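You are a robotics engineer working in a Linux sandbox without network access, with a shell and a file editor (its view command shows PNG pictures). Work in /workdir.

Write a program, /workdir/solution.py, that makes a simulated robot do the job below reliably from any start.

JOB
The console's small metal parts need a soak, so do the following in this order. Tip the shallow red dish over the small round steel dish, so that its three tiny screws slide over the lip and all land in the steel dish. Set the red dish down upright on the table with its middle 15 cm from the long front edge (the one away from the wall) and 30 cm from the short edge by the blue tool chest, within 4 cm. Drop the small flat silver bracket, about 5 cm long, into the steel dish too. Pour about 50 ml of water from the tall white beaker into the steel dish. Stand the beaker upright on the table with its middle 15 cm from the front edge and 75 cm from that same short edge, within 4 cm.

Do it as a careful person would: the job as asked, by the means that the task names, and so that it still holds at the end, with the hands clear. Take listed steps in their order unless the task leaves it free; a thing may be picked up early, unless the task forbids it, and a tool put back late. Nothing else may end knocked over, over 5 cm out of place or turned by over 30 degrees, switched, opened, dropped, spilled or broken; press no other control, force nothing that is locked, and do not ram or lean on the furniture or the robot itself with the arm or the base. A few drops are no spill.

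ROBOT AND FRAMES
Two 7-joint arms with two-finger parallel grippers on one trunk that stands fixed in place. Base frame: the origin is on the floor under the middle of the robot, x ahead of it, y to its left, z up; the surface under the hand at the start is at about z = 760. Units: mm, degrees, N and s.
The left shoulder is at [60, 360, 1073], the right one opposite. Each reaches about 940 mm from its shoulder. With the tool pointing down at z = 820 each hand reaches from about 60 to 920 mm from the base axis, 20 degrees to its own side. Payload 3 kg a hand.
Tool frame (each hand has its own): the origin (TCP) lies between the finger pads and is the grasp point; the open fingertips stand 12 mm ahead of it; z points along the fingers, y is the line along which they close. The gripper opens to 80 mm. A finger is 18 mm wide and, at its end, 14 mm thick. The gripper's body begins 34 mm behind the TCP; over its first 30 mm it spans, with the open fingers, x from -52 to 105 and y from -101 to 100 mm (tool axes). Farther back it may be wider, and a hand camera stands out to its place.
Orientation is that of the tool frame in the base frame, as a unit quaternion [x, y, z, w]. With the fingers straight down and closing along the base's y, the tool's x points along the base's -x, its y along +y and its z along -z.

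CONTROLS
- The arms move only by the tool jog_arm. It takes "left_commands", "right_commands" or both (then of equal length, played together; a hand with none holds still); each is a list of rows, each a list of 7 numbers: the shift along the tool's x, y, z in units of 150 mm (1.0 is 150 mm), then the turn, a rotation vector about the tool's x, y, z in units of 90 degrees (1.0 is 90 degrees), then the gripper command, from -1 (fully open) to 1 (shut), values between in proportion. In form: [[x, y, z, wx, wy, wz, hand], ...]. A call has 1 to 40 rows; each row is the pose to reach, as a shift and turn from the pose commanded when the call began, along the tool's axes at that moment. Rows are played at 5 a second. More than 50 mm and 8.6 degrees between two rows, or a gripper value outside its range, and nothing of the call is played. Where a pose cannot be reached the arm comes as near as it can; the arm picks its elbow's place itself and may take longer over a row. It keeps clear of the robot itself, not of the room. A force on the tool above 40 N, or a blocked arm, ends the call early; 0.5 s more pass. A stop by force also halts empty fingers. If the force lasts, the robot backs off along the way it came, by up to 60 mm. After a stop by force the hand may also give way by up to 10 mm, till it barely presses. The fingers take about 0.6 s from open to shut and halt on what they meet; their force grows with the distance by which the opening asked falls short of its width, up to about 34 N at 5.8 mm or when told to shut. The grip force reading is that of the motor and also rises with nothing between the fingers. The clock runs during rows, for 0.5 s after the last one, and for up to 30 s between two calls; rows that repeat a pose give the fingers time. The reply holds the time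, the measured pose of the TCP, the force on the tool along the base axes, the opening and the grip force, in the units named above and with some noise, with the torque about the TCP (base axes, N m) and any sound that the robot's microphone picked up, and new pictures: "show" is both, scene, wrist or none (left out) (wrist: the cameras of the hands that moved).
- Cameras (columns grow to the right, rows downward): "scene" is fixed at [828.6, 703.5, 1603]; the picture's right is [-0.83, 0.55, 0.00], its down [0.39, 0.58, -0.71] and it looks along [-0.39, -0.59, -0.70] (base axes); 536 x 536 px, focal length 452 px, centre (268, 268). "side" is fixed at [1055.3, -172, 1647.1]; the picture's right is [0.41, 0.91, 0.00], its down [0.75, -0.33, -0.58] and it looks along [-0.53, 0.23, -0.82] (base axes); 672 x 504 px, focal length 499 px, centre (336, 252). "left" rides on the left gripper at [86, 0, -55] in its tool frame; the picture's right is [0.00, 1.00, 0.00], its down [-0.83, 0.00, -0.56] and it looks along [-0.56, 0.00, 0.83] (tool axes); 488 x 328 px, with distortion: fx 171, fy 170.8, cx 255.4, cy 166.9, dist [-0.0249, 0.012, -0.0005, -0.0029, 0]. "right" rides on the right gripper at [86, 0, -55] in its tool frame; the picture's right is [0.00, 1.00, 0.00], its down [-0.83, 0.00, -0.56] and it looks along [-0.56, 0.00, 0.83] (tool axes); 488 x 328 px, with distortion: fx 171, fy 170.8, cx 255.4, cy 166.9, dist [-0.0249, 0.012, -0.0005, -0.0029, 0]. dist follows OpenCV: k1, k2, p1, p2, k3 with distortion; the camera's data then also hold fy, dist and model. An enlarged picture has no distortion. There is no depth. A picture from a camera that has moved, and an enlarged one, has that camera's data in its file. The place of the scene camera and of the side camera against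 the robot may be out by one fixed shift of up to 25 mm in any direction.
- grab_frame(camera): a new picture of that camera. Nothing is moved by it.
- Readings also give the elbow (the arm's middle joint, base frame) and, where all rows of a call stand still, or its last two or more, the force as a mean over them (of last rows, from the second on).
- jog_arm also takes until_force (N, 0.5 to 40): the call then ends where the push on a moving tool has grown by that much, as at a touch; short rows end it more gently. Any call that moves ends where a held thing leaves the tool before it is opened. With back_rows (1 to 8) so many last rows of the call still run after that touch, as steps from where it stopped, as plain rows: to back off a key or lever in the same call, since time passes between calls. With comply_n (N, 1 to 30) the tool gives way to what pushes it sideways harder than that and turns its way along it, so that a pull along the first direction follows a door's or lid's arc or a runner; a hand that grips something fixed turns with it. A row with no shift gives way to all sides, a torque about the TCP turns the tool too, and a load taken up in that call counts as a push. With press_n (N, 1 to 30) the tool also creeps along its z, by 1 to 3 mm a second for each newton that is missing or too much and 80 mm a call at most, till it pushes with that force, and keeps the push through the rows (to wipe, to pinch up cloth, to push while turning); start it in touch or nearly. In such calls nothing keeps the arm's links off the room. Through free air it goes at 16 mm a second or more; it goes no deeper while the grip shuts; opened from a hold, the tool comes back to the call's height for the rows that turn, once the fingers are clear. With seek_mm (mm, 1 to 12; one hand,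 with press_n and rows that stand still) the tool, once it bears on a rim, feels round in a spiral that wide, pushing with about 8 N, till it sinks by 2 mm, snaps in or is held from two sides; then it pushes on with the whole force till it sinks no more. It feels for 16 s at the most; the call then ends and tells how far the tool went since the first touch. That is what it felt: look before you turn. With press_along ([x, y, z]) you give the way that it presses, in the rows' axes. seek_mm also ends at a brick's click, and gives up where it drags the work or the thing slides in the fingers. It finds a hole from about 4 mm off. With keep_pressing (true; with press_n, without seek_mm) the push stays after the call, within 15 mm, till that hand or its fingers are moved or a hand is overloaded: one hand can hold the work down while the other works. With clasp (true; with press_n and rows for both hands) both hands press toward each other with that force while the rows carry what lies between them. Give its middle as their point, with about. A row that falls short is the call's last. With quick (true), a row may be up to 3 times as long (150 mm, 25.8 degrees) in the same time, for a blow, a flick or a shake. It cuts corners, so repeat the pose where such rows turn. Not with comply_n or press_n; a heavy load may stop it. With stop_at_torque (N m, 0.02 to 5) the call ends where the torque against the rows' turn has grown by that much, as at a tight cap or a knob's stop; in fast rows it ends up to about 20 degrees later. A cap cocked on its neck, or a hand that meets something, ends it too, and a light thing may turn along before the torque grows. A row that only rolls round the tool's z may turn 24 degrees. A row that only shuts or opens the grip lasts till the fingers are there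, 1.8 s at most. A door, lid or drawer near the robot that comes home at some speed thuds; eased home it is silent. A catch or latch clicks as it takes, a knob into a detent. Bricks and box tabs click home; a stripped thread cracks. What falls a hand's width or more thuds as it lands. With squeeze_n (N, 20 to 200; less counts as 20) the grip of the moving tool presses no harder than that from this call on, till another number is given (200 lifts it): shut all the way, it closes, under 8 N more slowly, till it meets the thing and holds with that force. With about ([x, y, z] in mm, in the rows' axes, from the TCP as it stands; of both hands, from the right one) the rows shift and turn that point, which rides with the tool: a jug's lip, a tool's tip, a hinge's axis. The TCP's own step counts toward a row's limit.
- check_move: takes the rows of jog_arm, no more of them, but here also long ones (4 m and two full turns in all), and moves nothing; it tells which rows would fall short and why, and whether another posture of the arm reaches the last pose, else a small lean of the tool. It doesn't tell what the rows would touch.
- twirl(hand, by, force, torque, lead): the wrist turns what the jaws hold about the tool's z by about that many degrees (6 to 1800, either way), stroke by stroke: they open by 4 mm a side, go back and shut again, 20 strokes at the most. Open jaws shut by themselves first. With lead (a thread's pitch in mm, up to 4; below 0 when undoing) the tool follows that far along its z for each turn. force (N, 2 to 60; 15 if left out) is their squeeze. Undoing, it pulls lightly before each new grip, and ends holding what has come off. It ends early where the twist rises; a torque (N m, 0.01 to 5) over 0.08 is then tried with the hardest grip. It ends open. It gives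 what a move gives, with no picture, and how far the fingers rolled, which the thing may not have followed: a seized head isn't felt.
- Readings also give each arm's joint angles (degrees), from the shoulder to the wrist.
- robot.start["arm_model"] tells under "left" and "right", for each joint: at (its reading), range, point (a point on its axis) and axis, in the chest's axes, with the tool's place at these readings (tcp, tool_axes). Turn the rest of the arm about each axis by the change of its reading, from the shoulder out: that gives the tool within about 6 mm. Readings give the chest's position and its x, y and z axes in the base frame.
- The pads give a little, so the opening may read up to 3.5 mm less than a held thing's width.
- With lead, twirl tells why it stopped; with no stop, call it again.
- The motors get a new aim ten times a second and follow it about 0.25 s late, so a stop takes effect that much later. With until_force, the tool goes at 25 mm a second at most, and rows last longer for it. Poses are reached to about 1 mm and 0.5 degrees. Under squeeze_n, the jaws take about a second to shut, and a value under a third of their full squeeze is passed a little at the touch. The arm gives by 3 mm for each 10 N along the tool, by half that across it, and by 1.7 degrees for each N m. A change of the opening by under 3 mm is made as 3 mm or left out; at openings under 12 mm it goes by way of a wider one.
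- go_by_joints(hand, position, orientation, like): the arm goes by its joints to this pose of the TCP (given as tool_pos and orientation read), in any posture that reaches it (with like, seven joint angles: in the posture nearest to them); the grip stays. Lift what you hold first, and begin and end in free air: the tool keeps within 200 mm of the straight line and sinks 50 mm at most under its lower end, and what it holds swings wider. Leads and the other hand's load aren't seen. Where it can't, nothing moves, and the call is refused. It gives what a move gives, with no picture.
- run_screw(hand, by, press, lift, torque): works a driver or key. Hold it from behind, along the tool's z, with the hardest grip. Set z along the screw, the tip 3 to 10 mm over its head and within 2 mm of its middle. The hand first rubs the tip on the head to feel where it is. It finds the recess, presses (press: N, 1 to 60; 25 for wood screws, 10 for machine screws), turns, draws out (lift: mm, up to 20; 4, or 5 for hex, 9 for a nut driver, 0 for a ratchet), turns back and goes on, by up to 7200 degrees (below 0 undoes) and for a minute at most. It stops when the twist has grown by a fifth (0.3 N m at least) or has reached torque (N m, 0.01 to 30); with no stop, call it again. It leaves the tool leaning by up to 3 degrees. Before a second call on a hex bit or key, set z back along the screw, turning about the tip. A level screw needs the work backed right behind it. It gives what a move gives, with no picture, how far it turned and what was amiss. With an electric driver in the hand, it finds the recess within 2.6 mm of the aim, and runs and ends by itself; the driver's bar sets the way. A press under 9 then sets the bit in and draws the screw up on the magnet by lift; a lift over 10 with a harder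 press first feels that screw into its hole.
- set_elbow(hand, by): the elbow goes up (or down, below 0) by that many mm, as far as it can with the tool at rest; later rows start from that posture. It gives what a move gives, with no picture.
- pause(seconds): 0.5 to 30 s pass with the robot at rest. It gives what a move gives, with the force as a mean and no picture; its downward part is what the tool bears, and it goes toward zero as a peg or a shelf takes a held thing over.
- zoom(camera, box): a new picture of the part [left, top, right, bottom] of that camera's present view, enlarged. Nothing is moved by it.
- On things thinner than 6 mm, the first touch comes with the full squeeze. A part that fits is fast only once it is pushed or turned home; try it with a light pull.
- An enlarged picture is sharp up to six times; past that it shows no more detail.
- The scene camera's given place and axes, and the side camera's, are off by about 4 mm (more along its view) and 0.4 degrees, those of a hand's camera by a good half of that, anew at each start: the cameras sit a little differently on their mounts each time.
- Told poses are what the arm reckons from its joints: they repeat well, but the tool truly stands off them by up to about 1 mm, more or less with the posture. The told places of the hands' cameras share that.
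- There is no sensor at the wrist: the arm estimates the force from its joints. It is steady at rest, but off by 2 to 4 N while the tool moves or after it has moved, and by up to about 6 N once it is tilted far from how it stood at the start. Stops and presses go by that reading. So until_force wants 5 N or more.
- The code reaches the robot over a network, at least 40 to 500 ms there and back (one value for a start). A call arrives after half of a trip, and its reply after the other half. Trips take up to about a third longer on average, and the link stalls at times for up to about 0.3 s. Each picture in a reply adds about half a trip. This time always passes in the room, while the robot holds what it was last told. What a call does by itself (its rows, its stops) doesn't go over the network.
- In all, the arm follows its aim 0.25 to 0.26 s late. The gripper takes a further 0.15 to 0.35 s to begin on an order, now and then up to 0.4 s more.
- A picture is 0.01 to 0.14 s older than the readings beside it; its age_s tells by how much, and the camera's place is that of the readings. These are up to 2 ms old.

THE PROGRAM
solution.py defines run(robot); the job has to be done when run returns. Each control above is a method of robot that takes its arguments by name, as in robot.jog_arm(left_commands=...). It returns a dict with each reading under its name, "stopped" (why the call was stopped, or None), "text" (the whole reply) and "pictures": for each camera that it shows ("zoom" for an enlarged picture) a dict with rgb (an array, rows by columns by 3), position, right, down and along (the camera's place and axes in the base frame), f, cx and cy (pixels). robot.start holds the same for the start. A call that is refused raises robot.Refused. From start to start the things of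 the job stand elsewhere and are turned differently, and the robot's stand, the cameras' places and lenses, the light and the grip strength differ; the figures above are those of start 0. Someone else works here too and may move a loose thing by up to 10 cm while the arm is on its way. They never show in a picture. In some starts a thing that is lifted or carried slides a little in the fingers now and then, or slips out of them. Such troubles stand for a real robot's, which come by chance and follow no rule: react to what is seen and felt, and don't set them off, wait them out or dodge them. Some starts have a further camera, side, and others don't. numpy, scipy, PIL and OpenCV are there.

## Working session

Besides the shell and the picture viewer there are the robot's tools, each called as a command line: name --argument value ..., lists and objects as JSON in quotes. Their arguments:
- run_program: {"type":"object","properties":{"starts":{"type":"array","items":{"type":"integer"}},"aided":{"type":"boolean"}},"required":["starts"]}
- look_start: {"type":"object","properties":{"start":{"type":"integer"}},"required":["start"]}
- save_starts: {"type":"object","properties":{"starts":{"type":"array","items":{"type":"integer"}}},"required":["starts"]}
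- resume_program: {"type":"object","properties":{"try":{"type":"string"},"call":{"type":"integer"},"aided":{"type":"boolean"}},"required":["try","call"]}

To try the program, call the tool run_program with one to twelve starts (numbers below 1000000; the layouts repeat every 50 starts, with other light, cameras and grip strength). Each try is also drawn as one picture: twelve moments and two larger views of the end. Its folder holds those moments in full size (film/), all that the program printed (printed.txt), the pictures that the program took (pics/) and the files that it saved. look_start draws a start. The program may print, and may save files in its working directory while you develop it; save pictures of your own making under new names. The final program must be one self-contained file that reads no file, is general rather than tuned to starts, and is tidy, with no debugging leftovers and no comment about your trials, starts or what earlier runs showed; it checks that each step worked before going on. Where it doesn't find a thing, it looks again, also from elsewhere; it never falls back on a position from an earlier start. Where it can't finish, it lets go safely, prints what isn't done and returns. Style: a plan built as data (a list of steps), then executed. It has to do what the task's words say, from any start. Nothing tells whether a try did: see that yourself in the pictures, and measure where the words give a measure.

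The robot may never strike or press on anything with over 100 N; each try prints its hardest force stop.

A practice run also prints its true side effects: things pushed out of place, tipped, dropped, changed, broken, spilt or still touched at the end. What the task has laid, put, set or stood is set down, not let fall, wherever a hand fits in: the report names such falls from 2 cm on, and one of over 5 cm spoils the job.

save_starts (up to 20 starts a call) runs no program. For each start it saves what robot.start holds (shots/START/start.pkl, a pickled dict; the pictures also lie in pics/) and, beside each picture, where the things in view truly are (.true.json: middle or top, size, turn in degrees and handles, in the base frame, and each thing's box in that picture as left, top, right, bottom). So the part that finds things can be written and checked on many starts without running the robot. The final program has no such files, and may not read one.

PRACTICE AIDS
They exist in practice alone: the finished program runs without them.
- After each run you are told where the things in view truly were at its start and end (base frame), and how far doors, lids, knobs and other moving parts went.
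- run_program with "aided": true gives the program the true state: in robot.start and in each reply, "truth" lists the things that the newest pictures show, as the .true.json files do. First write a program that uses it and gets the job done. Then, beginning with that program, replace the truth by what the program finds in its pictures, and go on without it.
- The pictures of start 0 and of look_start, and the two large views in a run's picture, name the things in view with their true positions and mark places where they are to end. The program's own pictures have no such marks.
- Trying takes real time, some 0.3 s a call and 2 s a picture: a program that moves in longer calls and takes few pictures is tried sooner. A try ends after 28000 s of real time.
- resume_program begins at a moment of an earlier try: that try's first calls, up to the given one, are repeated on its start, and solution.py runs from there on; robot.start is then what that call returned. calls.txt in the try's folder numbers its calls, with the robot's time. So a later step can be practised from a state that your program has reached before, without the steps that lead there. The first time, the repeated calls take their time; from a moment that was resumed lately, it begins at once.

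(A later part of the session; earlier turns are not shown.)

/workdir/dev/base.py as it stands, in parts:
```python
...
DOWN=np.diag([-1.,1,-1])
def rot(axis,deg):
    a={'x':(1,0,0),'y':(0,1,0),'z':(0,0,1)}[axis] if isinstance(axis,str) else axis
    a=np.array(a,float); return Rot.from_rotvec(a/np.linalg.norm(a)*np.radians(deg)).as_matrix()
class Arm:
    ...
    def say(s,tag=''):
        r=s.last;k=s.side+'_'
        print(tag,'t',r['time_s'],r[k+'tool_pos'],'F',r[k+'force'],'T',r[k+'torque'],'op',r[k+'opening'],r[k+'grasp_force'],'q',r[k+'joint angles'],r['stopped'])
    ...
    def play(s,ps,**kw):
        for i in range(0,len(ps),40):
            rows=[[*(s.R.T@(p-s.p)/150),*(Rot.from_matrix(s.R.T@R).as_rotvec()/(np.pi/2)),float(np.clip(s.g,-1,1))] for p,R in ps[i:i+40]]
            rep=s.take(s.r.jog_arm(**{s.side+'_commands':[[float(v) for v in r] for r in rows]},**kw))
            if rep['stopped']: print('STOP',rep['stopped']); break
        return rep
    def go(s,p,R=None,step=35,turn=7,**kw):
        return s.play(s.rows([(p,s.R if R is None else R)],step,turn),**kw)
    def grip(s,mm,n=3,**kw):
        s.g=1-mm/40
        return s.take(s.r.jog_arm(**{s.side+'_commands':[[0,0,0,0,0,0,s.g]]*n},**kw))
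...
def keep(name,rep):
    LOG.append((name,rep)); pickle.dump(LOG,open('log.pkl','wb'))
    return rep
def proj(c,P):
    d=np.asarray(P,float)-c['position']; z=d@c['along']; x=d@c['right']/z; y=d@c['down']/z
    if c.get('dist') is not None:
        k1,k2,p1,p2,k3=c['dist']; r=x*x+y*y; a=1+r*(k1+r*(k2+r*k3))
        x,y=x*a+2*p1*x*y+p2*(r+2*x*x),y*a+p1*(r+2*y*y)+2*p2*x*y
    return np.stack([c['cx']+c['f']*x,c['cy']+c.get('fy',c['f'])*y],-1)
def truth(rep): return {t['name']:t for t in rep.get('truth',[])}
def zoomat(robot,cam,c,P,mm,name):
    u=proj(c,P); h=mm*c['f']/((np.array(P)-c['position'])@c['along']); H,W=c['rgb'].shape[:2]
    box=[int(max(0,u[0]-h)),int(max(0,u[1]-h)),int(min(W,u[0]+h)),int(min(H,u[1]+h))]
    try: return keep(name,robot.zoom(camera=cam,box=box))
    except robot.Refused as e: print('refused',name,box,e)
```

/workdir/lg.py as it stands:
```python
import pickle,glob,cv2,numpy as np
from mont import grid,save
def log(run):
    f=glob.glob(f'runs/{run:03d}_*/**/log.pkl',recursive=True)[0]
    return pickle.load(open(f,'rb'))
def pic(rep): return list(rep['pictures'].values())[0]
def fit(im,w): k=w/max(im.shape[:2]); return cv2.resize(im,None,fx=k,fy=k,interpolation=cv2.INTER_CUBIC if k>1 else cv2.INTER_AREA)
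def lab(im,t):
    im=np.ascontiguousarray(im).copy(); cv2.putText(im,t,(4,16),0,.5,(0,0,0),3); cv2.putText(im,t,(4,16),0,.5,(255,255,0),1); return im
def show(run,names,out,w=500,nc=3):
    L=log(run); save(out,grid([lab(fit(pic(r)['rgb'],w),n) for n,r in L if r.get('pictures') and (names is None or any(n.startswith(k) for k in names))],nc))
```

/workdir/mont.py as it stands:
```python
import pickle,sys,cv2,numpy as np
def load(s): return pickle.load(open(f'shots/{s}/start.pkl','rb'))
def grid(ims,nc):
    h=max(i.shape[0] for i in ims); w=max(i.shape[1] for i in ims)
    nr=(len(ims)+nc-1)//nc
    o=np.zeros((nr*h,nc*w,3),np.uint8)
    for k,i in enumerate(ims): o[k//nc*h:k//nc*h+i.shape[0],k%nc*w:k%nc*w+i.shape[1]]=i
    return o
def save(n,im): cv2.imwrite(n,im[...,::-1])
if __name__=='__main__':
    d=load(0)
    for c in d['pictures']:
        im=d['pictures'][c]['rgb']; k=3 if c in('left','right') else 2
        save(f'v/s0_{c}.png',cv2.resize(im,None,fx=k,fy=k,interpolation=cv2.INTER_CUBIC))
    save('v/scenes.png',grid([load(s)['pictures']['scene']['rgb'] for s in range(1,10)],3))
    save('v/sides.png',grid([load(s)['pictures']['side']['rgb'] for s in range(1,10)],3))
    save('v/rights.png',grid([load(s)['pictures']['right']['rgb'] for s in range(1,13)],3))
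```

View /workdir/v/a.png

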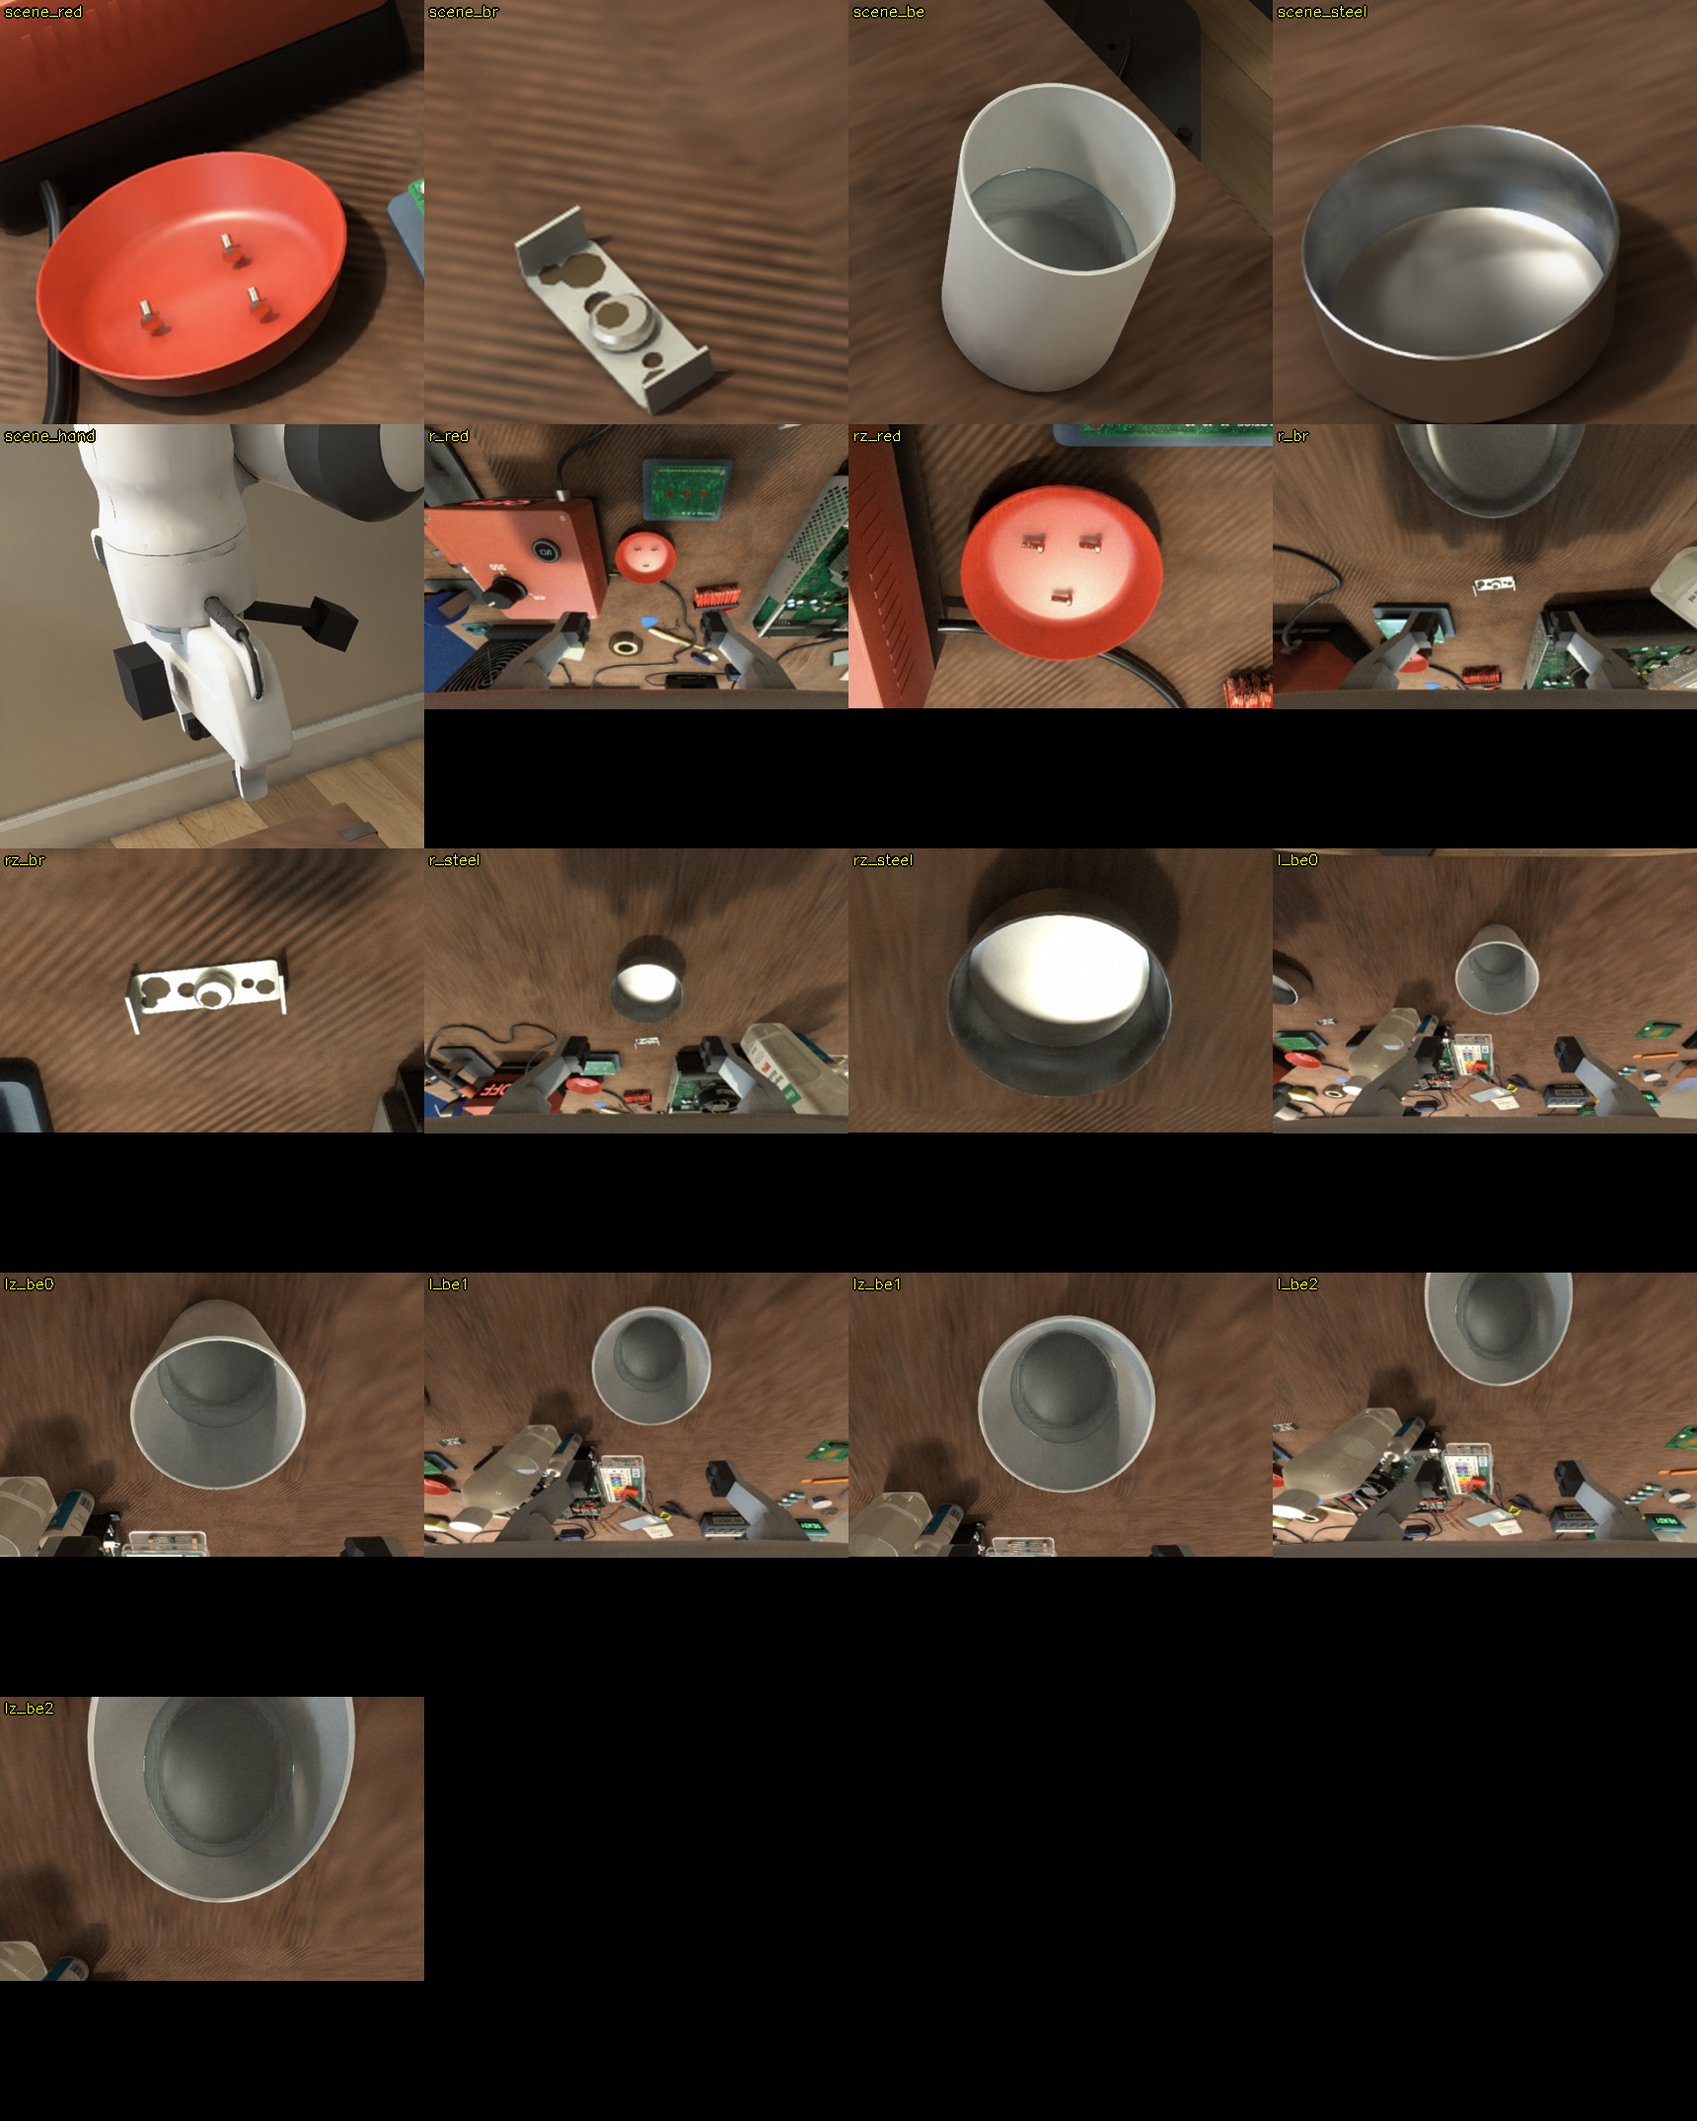

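```bash
cd /workdir && cat > m1.py <<'E'
from lg import *
import sys; sys.path.insert(0,'dev')
from base import *
L=dict(log(3))
def ortho(c,ctr,z,half,res):
    n=int(2*half/res); g=(np.arange(n)-n/2+.5)*res
    X,Y=np.meshgrid(ctr[0]+g,ctr[1]+g,indexing='ij')
    uv=proj(c,np.stack([X,Y,np.full_like(X,z)],-1)).astype(np.float32)-.5
    im=cv2.remap(c['rgb'],uv[...,0],uv[...,1],cv2.INTER_CUBIC)
    for k in range(-int(half)//10*10,int(half),10):
        i=int(k/res+n/2)
        for j in range(-int(half)//10*10,int(half),10):
            cv2.circle(im,(i,int(j/res+n/2)),2 if (j or k) else 4,(0,255,0),-1)
    return im
if __name__=='__main__':
  ims=[]
  for n,ctr,zs in (('rz_red',(790,-140),(779,762)),('rz_steel',(513,9),(795,761)),('lz_be1',(449,449),(890,)),('lz_be0',(449,449),(760,))):
    for z in zs: ims.append(lab(ortho(pic(L[n]),ctr,z,55,.2),f'{n} {z}'))
  save('v/a.png',grid(ims,3))
E
python3 m1.py
```

```text
(no output)
```

View /workdir/v/a.png

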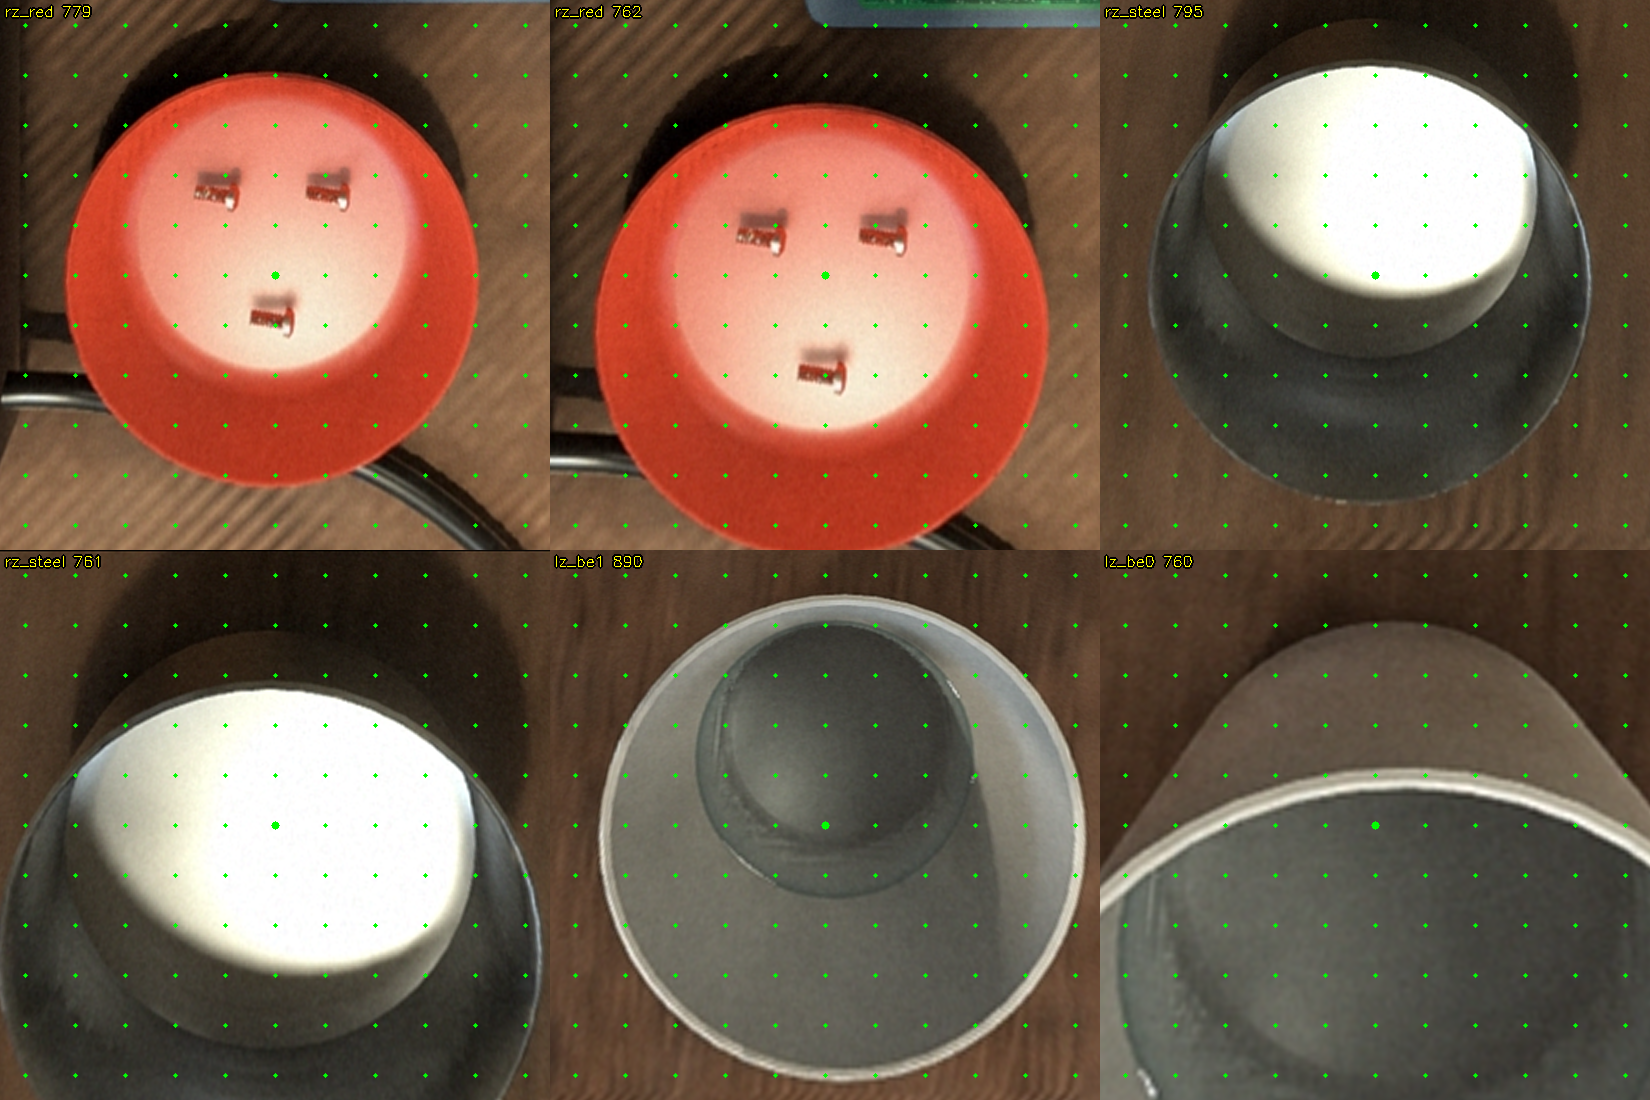

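```bash
cd /workdir && cat > dev/e2.py <<'E'
def run(robot):
    T=truth(robot.start); L=Arm(robot,'left'); R=Arm(robot,'right'); pics=robot.start['pictures']
    P={k:np.array(T[n]['centre']) for k,n in dict(red='screw dish',steel='steel rinse dish',br='drive bracket',be='water beaker').items()}
    def snap(n,mm=90,at=None):
        r=keep('r_'+n,robot.grab_frame(camera='right'))
        z=zoomat(robot,'side',pics['side'],R.p if at is None else at,mm,'side_'+n)
        z=zoomat(robot,'scene',pics['scene'],R.p if at is None else at,mm,'scene_'+n)
        R.say(n); print('   ',[ (k,v['centre'],v['tilt'],v['yaw']) for k,v in {**truth(r),**truth(z)}.items() if 'screw' in k or 'steel' in k])
    lean=18
    G=rot('x',-lean)@DOWN
    tcp=np.array([P['red'][0],P['red'][1]+40.5,780])
    R.g=1-16/40
    R.go(tcp-G[:,2]*100,G); R.go(tcp-G[:,2]*25,G,step=20);R.go(tcp-G[:,2]*25,G)
    R.go(tcp,G,step=5,until_force=6); snap('down')
    R.grip(0,4); snap('shut')
    R.go(R.p+[0,0,15],step=4);R.go(R.p+[0,10,60],step=15); snap('lift')
    flare=25
    G0=rot('x',-flare)@DOWN
    lip=G0.T@np.array([0,-81,0])
    def pose(tilt,at,yaw=20):
        S=rot('z',yaw)@rot('x',tilt)@G0
        return at-S@lip,S
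    at=np.array([*P['steel'][:2],0])+rot('z',20)@[0,8,0]
    R.go(R.p+[0,0,50]);R.go(*pose(10,at+[0,0,880]))
    R.go(*pose(30,at+[0,0,815])); last=30
    for t in (60,80,90,100,110):
        R.play([pose(a,at+[0,0,815]) for a in np.arange(last+2.5,t+1,2.5)]); last=t
        snap(f't{t}',100,at+[0,0,820])
    R.play([pose(a,at+[0,0,815+(110-a)*.5]) for a in np.arange(105,-1,-5)])
    snap('back',100,at+[0,0,820])
E
cat dev/base.py dev/e2.py > solution.py
```

```text
(no output)
```

run_program --starts '[0]' --aided true

```text
start 0: the program ran to its end; ended at 37 s after 43 calls; force stops 0; side effects: screw dish is still touched; picture: runs/004_start0/film.png
truly, at the start (base frame, mm): screw dish middle [790.0, -140.0, 770.0], turned -90.0 degrees; steel rinse dish middle [513.0, 9.0, 778.0], turned -165.0 degrees; work table middle [830.0, 300.0, 383.0], turned -90.0 degrees; drive bracket middle [640.0, 10.0, 765.0], turned -82.0 degrees; water beaker middle [449.0, 449.0, 825.0], turned -136.0 degrees; alcohol bottle cap middle [624.0, 222.0, 924.0], turned -89.0 degrees; soldering station power key middle [740.0, -222.0, 846.0], slid to -0.0 (shut 0.0, open 2.0); flux bottle nozzle cap middle [630.0, 284.0, 857.0], turned -90.0 degrees; soldering iron lead middle [630.0, -256.0, 769.0]; temperature dial middle [782.0, -274.0, 853.0], turned to -120.0 degrees (shut -120.0, open 120.0); isopropyl alcohol bottle middle [624.0, 222.0, 844.0], turned -89.0 degrees; practice board middle [705.0, -95.0, 770.0], turned -90.0 degrees; soldering station middle [770.0, -250.0, 802.0], turned -90.0 degrees; flux bottle middle [630.0, 284.0, 803.0], turned -90.0 degrees; soldering iron middle [757.0, -365.0, 800.0], turned 0.0 degrees; console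 front cover middle [680.0, 201.0, 785.0], turned -90.0 degrees
truly, at the end (base frame, mm): screw dish middle [496.0, 54.0, 862.0], turned -70.0 degrees; steel rinse dish middle [513.0, 9.0, 778.0], turned -165.0 degrees; case screw middle [538.0, 10.0, 766.0], turned -177.0 degrees; case screw middle [512.0, -19.0, 766.0], turned 86.0 degrees; case screw middle [530.0, -19.0, 766.0], turned -55.0 degrees; work table middle [830.0, 300.0, 383.0], turned -90.0 degrees; drive bracket middle [640.0, 10.0, 765.0], turned -82.0 degrees; water beaker middle [449.0, 449.0, 825.0], turned -136.0 degrees; isopropyl alcohol bottle middle [624.0, 222.0, 844.0], turned -89.0 degrees; alcohol bottle cap middle [624.0, 222.0, 924.0], turned -89.0 degrees; console front cover middle [680.0, 201.0, 785.0], turned -90.0 degrees; flux bottle nozzle cap middle [630.0, 284.0, 857.0], turned -90.0 degrees; flux bottle middle [630.0, 284.0, 803.0], turned -90.0 degrees; cooling fan rotor middle [775.0, 163.0, 813.0], turned to -0.0 degrees (shut 0.0, open 360.0); practice board middle [705.0, -95.0, 770.0], turned -90.0 degrees; opened games console middle [824.0, 196.0, 794.0], turned -90.0 degrees
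truly, parts that move: soldering station power key slides from 0 (shut) to 2 (open) mm: -0 at the start, -0 to -0 on the way, -0 at the end; temperature dial turns from -120 (shut) to 120 (open) degrees: -120 at the start, -120 to -120 on the way, -120 at the end; cooling fan rotor turns from 0 (shut) to 360 (open) degrees: -0 at the start, -0 to -0 on the way, -0 at the end
, 770.0], 0, -90.0), ('steel rinse dish', [513.0, 9.0, 778.0], 0, -165.0), ('case screw', [779.0, -128.0, 766.0], 30, -91.0)]
shut t 10.6 [790.0, -99.9, 780.7] F [-0.2, 0.6, 2.6] T [-0.49, -0.08, 0.05] op 4.3 33.9 q [25.3, 75.9, -4.5, 38.2, -13.2, 73.6, 28.6] None
    [('screw dish', [790.0, -140.0, 770.0], 1, -90.0), ('steel rinse dish', [513.0, 9.0, 778.0], 0, -165.0), ('case screw', [779.0, -127.0, 767.0], 30, -90.0)]
lift t 14.1 [790.1, -89.9, 854.5] F [0.7, 0.6, -0.7] T [0.0, 0.06, -0.11] op 4.1 33.7 q [26.0, 69.1, -4.2, 39.8, -12.8, 78.7, 27.6] None
    [('screw dish', [790.0, -129.0, 842.0], 4, -90.0), ('steel rinse dish', [513.0, 9.0, 778.0], 0, -165.0), ('case screw', [779.0, -116.0, 840.0], 30, -90.0)]
t60 t 22.5 [496.5, 55.6, 885.4] F [0.7, -2.3, -1.6] T [0.26, 0.05, -0.17] op 4.1 34.3 q [1.6, 28.1, 38.4, 122.0, 33.9, 29.9, -13.8] None
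    [('screw dish', [501.0, 42.0, 846.0], 56, -69.0), ('steel rinse dish', [513.0, 9.0, 778.0], 0, -165.0), ('case screw', [495.0, 33.0, 831.0], 67, -87.0)]
t80 t 25.1 [505.9, 30.0, 895.4] F [-0.4, -2.1, -2.1] T [0.1, 0.01, -0.11] op 4.1 33.8 q [-16.5, 34.9, 49.8, 122.0, 50.8, 38.5, -35.6] None
    [('screw dish', [506.0, 30.0, 854.0], 77, -70.0), ('steel rinse dish', [513.0, 9.0, 778.0], 0, -165.0), ('case screw', [511.0, 18.0, 820.0], 158, 107.0)]
t90 t 26.9 [510.2, 16.3, 895.4] F [-0.5, -1.7, -2.6] T [0.19, -0.18, -0.01] op 4.1 33.9 q [-22.4, 39.7, 51.9, 121.3, 54.5, 44.0, -42.9] None
    [('screw dish', [507.0, 23.0, 854.0], 87, -67.0), ('steel rinse dish', [513.0, 9.0, 778.0], 0, -165.0), ('case screw', [530.0, -19.0, 766.0], 30, -55.0)]
t100 t 28.9 [515.3, 2.9, 894.7] F [0.9, -1.9, -3.3] T [0.37, 0.12, 0.06] op 4.1 34.1 q [-27.2, 45.8, 52.7, 119.8, 56.5, 50.7, -48.8] None
    [('screw dish', [510.0, 16.0, 856.0], 97, 105.0), ('steel rinse dish', [513.0, 9.0, 778.0], 0, -165.0), ('case screw', [530.0, -19.0, 766.0], 30, -55.0)]
t110 t 30.7 [519.8, -9.5, 890.6] F [1.1, -2.6, -3.8] T [0.28, -0.08, -0.06] op 4.1 33.6 q [-30.0, 52.5, 52.0, 117.2, 56.2, 58.1, -52.2] None
    [('screw dish', [512.0, 10.0, 855.0], 107, 109.0), ('steel rinse dish', [513.0, 9.0, 778.0], 0, -165.0), ('case screw', [530.0, -19.0, 766.0], 30, -55.0)]
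back t 36.1 [482.8, 92.1, 870.1] F [0.4, -1.2, 0.8] T [0.15, 0.18, 0.06] op 4.1 34.3 q [45.8, 34.6, 7.6, 98.6, -27.9, 64.7, 48.9] None
    [('screw dish', [496.0, 54.0, 862.0], 3, -70.0), ('steel rinse dish', [513.0, 9.0, 778.0], 0, -165.0), ('case screw', [530.0, -19.0, 766.0], 30, -55.0)]
```

```bash
cd /workdir && head -3 runs/004_start0/printed.txt; python3 -c "
from lg import *
show(4,['r_shut','side_shut','scene_shut','r_lift','side_lift','scene_lift','r_t80','side_t80','r_t100','scene_t100','r_back','side_back'],'v/a.png',440,4)"
```

```text
down t 8.5 [790.5, -100.2, 780.4] F [0.3, 1.5, 0.0] T [-0.31, -0.13, -0.01] op 16.3 0.1 q [25.1, 75.8, -4.3, 38.3, -13.0, 73.4, 28.4] None
    [('screw dish', [790.0, -140.0, 770.0], 0, -90.0), ('steel rinse dish', [513.0, 9.0, 778.0], 0, -165.0), ('case screw', [779.0, -128.0, 766.0], 30, -91.0)]
shut t 10.6 [790.0, -99.9, 780.7] F [-0.2, 0.6, 2.6] T [-0.49, -0.08, 0.05] op 4.3 33.9 q [25.3, 75.9, -4.5, 38.2, -13.2, 73.6, 28.6] None
```

View /workdir/v/a.png

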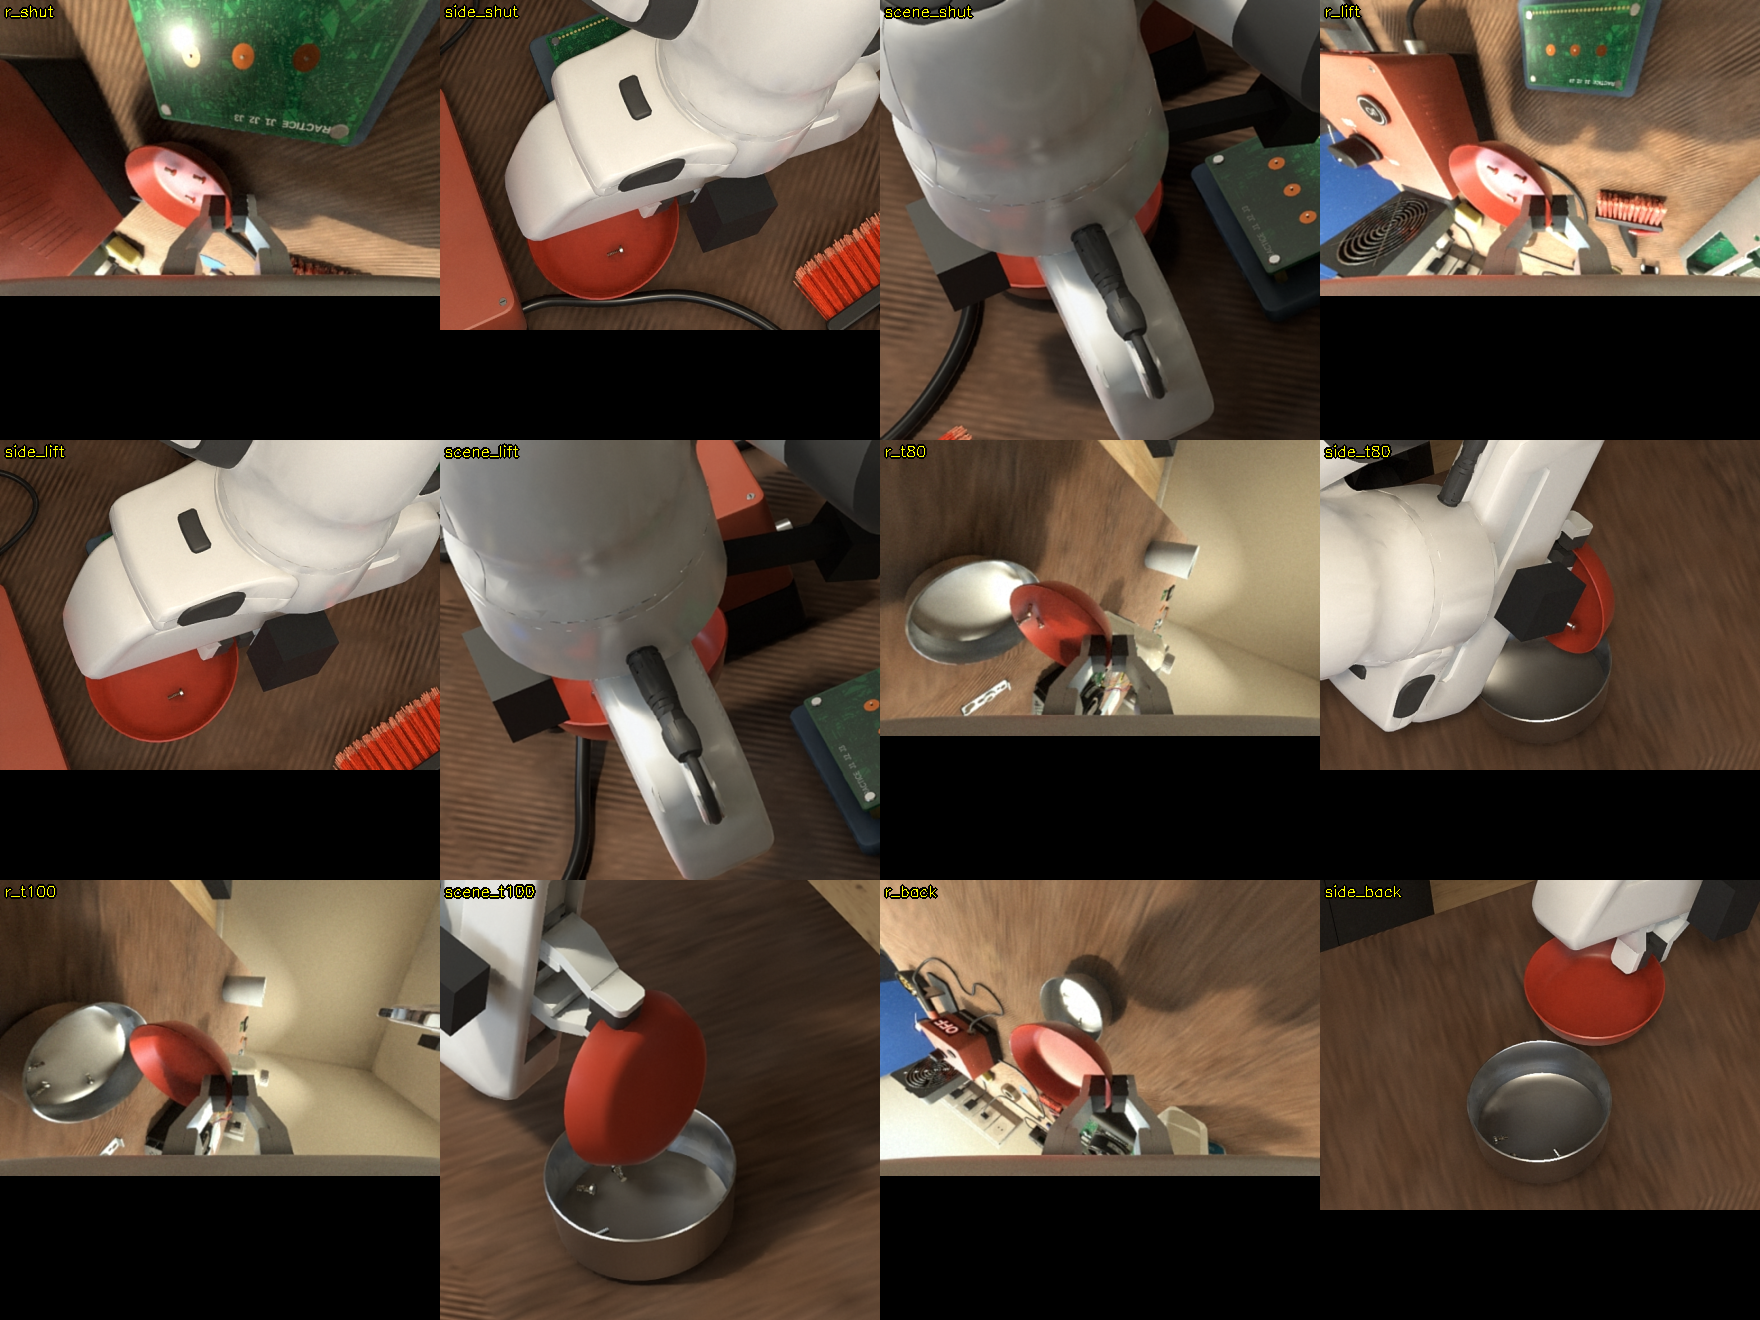

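```bash
cd /workdir && cat >> dev/base.py <<'E'
CAMP=np.array([86.,0,-55]); CAMA=np.array([-.5637,0,.826])
def lookpose(target,dist,yaw,pitch=0):
    S=rot('z',yaw)@DOWN@rot('y',pitch)
    return np.array(target)-S@(CAMA*dist+CAMP),S
E
cat > dev/e3.py <<'E'
def run(robot):
    T=truth(robot.start); L=Arm(robot,'left'); R=Arm(robot,'right'); pics=robot.start['pictures']
    P={k:np.array(T[n]['centre']) for k,n in dict(red='screw dish',steel='steel rinse dish',br='drive bracket',be='water beaker').items()}
    def snap(n,mm=90,at=None,all=True):
        r=keep('l_'+n,robot.grab_frame(camera='left'))
        if all:
            zoomat(robot,'left',r['pictures']['left'],L.p+L.R@ctr,55,'lz_'+n)
            zoomat(robot,'side',pics['side'],L.p if at is None else at,mm,'side_'+n)
        L.say(n); print('   ',[ (k,v) for k,v in truth(r).items() if 'beaker' in k], 'tooltilt',np.degrees(np.arccos(-L.R[2,2])), [l for l in L.last['text'].split('\n') if not l.startswith(('left','right','chest','time'))])
    top=np.array([*P['be'][:2],890])
    def level(n,top):
        for yaw in (0,70):
            L.go(*lookpose(top+[0,0,-20],150,yaw,12)); L.go(*lookpose(top+[0,0,-20],150,yaw,12))
            keep(f'{n}{yaw}',robot.zoom(camera='left',box=[175,87,335,247]))
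    R.go([450,-400,1100])
    level('lev0_',top)
    yaw=60; flare=1.7
    G0=rot('x',-flare)@DOWN     # grip at +y of beaker
    G=rot('z',yaw)@G0
    off=np.array([0,46,-24.])
    tcp=top+rot('z',yaw)@off
    ctr=G0.T@-off
    lip=G0.T@(np.array([47.5,0,0])-off)
    L.g=1-30/40
    L.go(tcp+[0,0,70],G);L.go(tcp+[0,0,45],G); L.go(tcp,G,step=10)
    L.grip(0,4); snap('shut')
    L.go(L.p+[0,0,15],step=4);L.go(L.p+[0,0,40],step=10); snap('lift')
    def pose(tilt,at,yaw=75):
        S=rot('z',yaw)@rot('y',tilt)@G0
        return at-S@lip,S
    at=np.array([*P['steel'][:2],0])+rot('z',75)@[-18,0,0]
    def h(t): return max(760+10+130*np.cos(np.radians(t+1.7)),795+8+26/np.tan(np.radians(max(t,15)+1.7)))
    L.go(L.p+[-30,-200,0],step=20); L.go(*pose(0,at+[0,0,945]),step=20); snap('over')
    L.go(*pose(20,at+[0,0,925]),turn=3); L.go(*pose(40,at+[0,0,h(40)]),turn=3); last=40
    for t in (50,56,60,62,64,66,68,70,72):
        L.play([pose(a,at+[0,0,h(a)]) for a in np.arange(last+.5,t+.1,.5)]); last=t
        snap(f't{t}',80,at+[0,0,810])
    robot.pause(seconds=3); snap('wait',80,at+[0,0,810])
    L.play([pose(a,at+[0,0,h(a)]) for a in np.arange(t-2,39,-2)])
    L.go(*pose(20,at+[0,0,925]),turn=3); L.go(*pose(0,at+[0,0,945]),turn=3)
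    top=np.array([460,180,890]); tcp=top+rot('z',yaw)@off
    L.go(tcp+[0,0,55],G,step=20); snap('back',80,at+[0,0,790])
    L.go(tcp+[0,0,12],G,step=10);L.go(tcp+[0,0,-5],G,step=3,until_force=6); snap('set',all=False)
    L.grip(30); L.go(L.p+[0,0,70],step=15)
    level('lev1_',top)
    for pitch in (0,25):
        L.go(*lookpose(P['steel'],200,0,pitch)); keep(f'steel{pitch}',robot.zoom(camera='left',box=[205,117,305,217]))
E
cat dev/base.py dev/e3.py > solution.py
```

```text
(no output)
```

run_program --starts '[0]' --aided true

```text
start 0: the program ran to its end; ended at 85 s after 88 calls; force stops 0; side effects: spilled 16 ml or g; something was spilt; picture: runs/005_start0/film.png
truly, at the start (base frame, mm): screw dish middle [790.0, -140.0, 770.0], turned -90.0 degrees; steel rinse dish middle [513.0, 9.0, 778.0], turned -165.0 degrees; work table middle [830.0, 300.0, 383.0], turned -90.0 degrees; drive bracket middle [640.0, 10.0, 765.0], turned -82.0 degrees; water beaker middle [449.0, 449.0, 825.0], turned -136.0 degrees; alcohol bottle cap middle [624.0, 222.0, 924.0], turned -89.0 degrees; soldering station power key middle [740.0, -222.0, 846.0], slid to -0.0 (shut 0.0, open 2.0); flux bottle nozzle cap middle [630.0, 284.0, 857.0], turned -90.0 degrees; soldering iron lead middle [630.0, -256.0, 769.0]; temperature dial middle [782.0, -274.0, 853.0], turned to -120.0 degrees (shut -120.0, open 120.0); isopropyl alcohol bottle middle [624.0, 222.0, 844.0], turned -89.0 degrees; practice board middle [705.0, -95.0, 770.0], turned -90.0 degrees; soldering station middle [770.0, -250.0, 802.0], turned -90.0 degrees; flux bottle middle [630.0, 284.0, 803.0], turned -90.0 degrees; soldering iron middle [757.0, -365.0, 800.0],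 turned 0.0 degrees; console front cover middle [680.0, 201.0, 785.0], turned -90.0 degrees
truly, at the end (base frame, mm): screw dish middle [790.0, -140.0, 770.0], turned -90.0 degrees; steel rinse dish middle [513.0, 9.0, 778.0], turned -165.0 degrees; work table middle [830.0, 300.0, 383.0], turned -90.0 degrees; drive bracket middle [640.0, 10.0, 765.0], turned -82.0 degrees; water beaker middle [458.0, 181.0, 825.0], turned -137.0 degrees; alcohol bottle cap middle [624.0, 222.0, 924.0], turned -89.0 degrees; practice board middle [705.0, -95.0, 770.0], turned -90.0 degrees; isopropyl alcohol bottle middle [624.0, 222.0, 844.0], turned -89.0 degrees; console front cover middle [680.0, 201.0, 785.0], turned -90.0 degrees; flux bottle nozzle cap middle [630.0, 284.0, 857.0], turned -90.0 degrees; cooling fan rotor middle [775.0, 163.0, 813.0], turned to -0.0 degrees (shut 0.0, open 360.0); flux bottle middle [630.0, 284.0, 803.0], turned -90.0 degrees; soldering iron lead middle [630.0, -256.0, 769.0]; soldering station power key middle [740.0, -222.0, 846.0], slid to -0.0 (shut 0.0, open 2.0); opened games console middle [824.0, 196.0, 794.0], turned -90.0 degrees; soldering station middle [770.0, -250.0, 802.0], turned -90.0 degrees
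truly, parts that move: soldering station power key slides from 0 (shut) to 2 (open) mm: -0 at the start, -0 to -0 on the way, -0 at the end; temperature dial turns from -120 (shut) to 120 (open) degrees: -120 at the start, -120 to -120 on the way, -120 at the end; brass wool slides from 0 (shut) to 12 (open) mm: -0 at the start, -0 to -0 on the way, -0 at the end; near box latch turns from 0 (shut) to 90 (open) degrees: -0 at the start, -0 to -0 on the way, -0 at the end; resistor box lid turns from 0 (shut) to 105 (open) degrees: -0 at the start, -0 to -0 on the way, -0 at the end; cooling fan rotor turns from 0 (shut) to 360 (open) degrees: -0 at the start, -0 to -0 on the way, -0 at the end
8 [453.8, -34.9, 850.5] F [-1.3, 0.2, -2.6] T [-0.17, -0.05, -0.12] op 4.8 34.6 q [24.4, 27.5, 5.9, 128.0, 94.3, 60.8, 25.5] None
    [('water beaker', {'name': 'water beaker', 'centre': [486.0, -83.0, 834.0], 'size': [96.0, 94.0, 130.0], 'yaw': -144.0, 'tilt': 68, 'foot_top_z': [755.0, 914.0]})] tooltilt 67.96823900546846 []
t70 t 49.7 [453.3, -35.1, 847.7] F [-2.6, 0.5, -2.1] T [-0.11, -0.14, 0.09] op 4.8 34.1 q [23.7, 28.7, 6.1, 127.6, 94.7, 62.6, 24.6] None
    [('water beaker', {'name': 'water beaker', 'centre': [485.0, -84.0, 833.0], 'size': [96.0, 94.0, 130.0], 'yaw': -146.0, 'tilt': 70, 'foot_top_z': [754.0, 911.0]})] tooltilt 69.80468650900423 []
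t72 t 51.5 [454.4, -32.0, 848.7] F [-1.1, 0.7, -1.9] T [-0.29, -0.05, -0.08] op 4.8 33.8 q [22.5, 29.3, 6.2, 127.7, 95.5, 65.2, 23.4] None
    [('water beaker', {'name': 'water beaker', 'centre': [486.0, -81.0, 835.0], 'size': [96.0, 94.0, 130.0], 'yaw': -149.0, 'tilt': 72, 'foot_top_z': [759.0, 912.0]})] tooltilt 72.28508090739771 []
wait t 51.5 [454.4, -32.0, 848.7] F [-1.1, 0.7, -1.9] T [-0.29, -0.05, -0.08] op 4.8 33.8 q [22.5, 29.3, 6.2, 127.7, 95.5, 65.2, 23.4] None
    [('water beaker', {'name': 'water beaker', 'centre': [486.0, -81.0, 836.0], 'size': [96.0, 94.0, 130.0], 'yaw': -149.0, 'tilt': 72, 'foot_top_z': [759.0, 912.0]})] tooltilt 72.28508090739771 []
back t 66.9 [421.4, 202.6, 921.3] F [-0.8, 0.0, -1.5] T [0.14, 0.02, -0.01] op 4.6 34.3 q [45.7, -12.4, -23.7, 157.5, -9.2, 32.6, 90.2] None
    [('water beaker', {'name': 'water beaker', 'centre': [459.0, 181.0, 879.0], 'size': [96.0, 94.0, 130.0], 'yaw': -137.0, 'tilt': 1, 'foot_top_z': [813.0, 946.0]})] tooltilt 1.559121029003203 []
STOP stopped in row 6 (left hand): the force on the tool changed by as much as was asked; the commanded pose now lies on the row's line, as far along as the tool got
set t 70.7 [420.5, 202.8, 867.4] F [-2.9, -1.2, -1.6] T [0.21, -0.23, -0.07] op 4.8 34.0 q [47.3, -2.2, -24.3, 158.7, -2.4, 21.5, 85.4] stopped in row 6 (left hand): the force on the tool changed by as much as was asked; the commanded pose now lies on the row's line, as far along as the tool got
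    [('water beaker', {'name': 'water beaker', 'centre': [458.0, 181.0, 826.0], 'size': [96.0, 94.0, 130.0], 'yaw': -137.0, 'tilt': 1, 'foot_top_z': [760.0, 891.0]})] tooltilt 1.8124020892309796 ["stopped in row 6 (left hand): the force on the tool changed by as much as was asked; the commanded pose now lies on the row's line, as far along as the tool got"]
```

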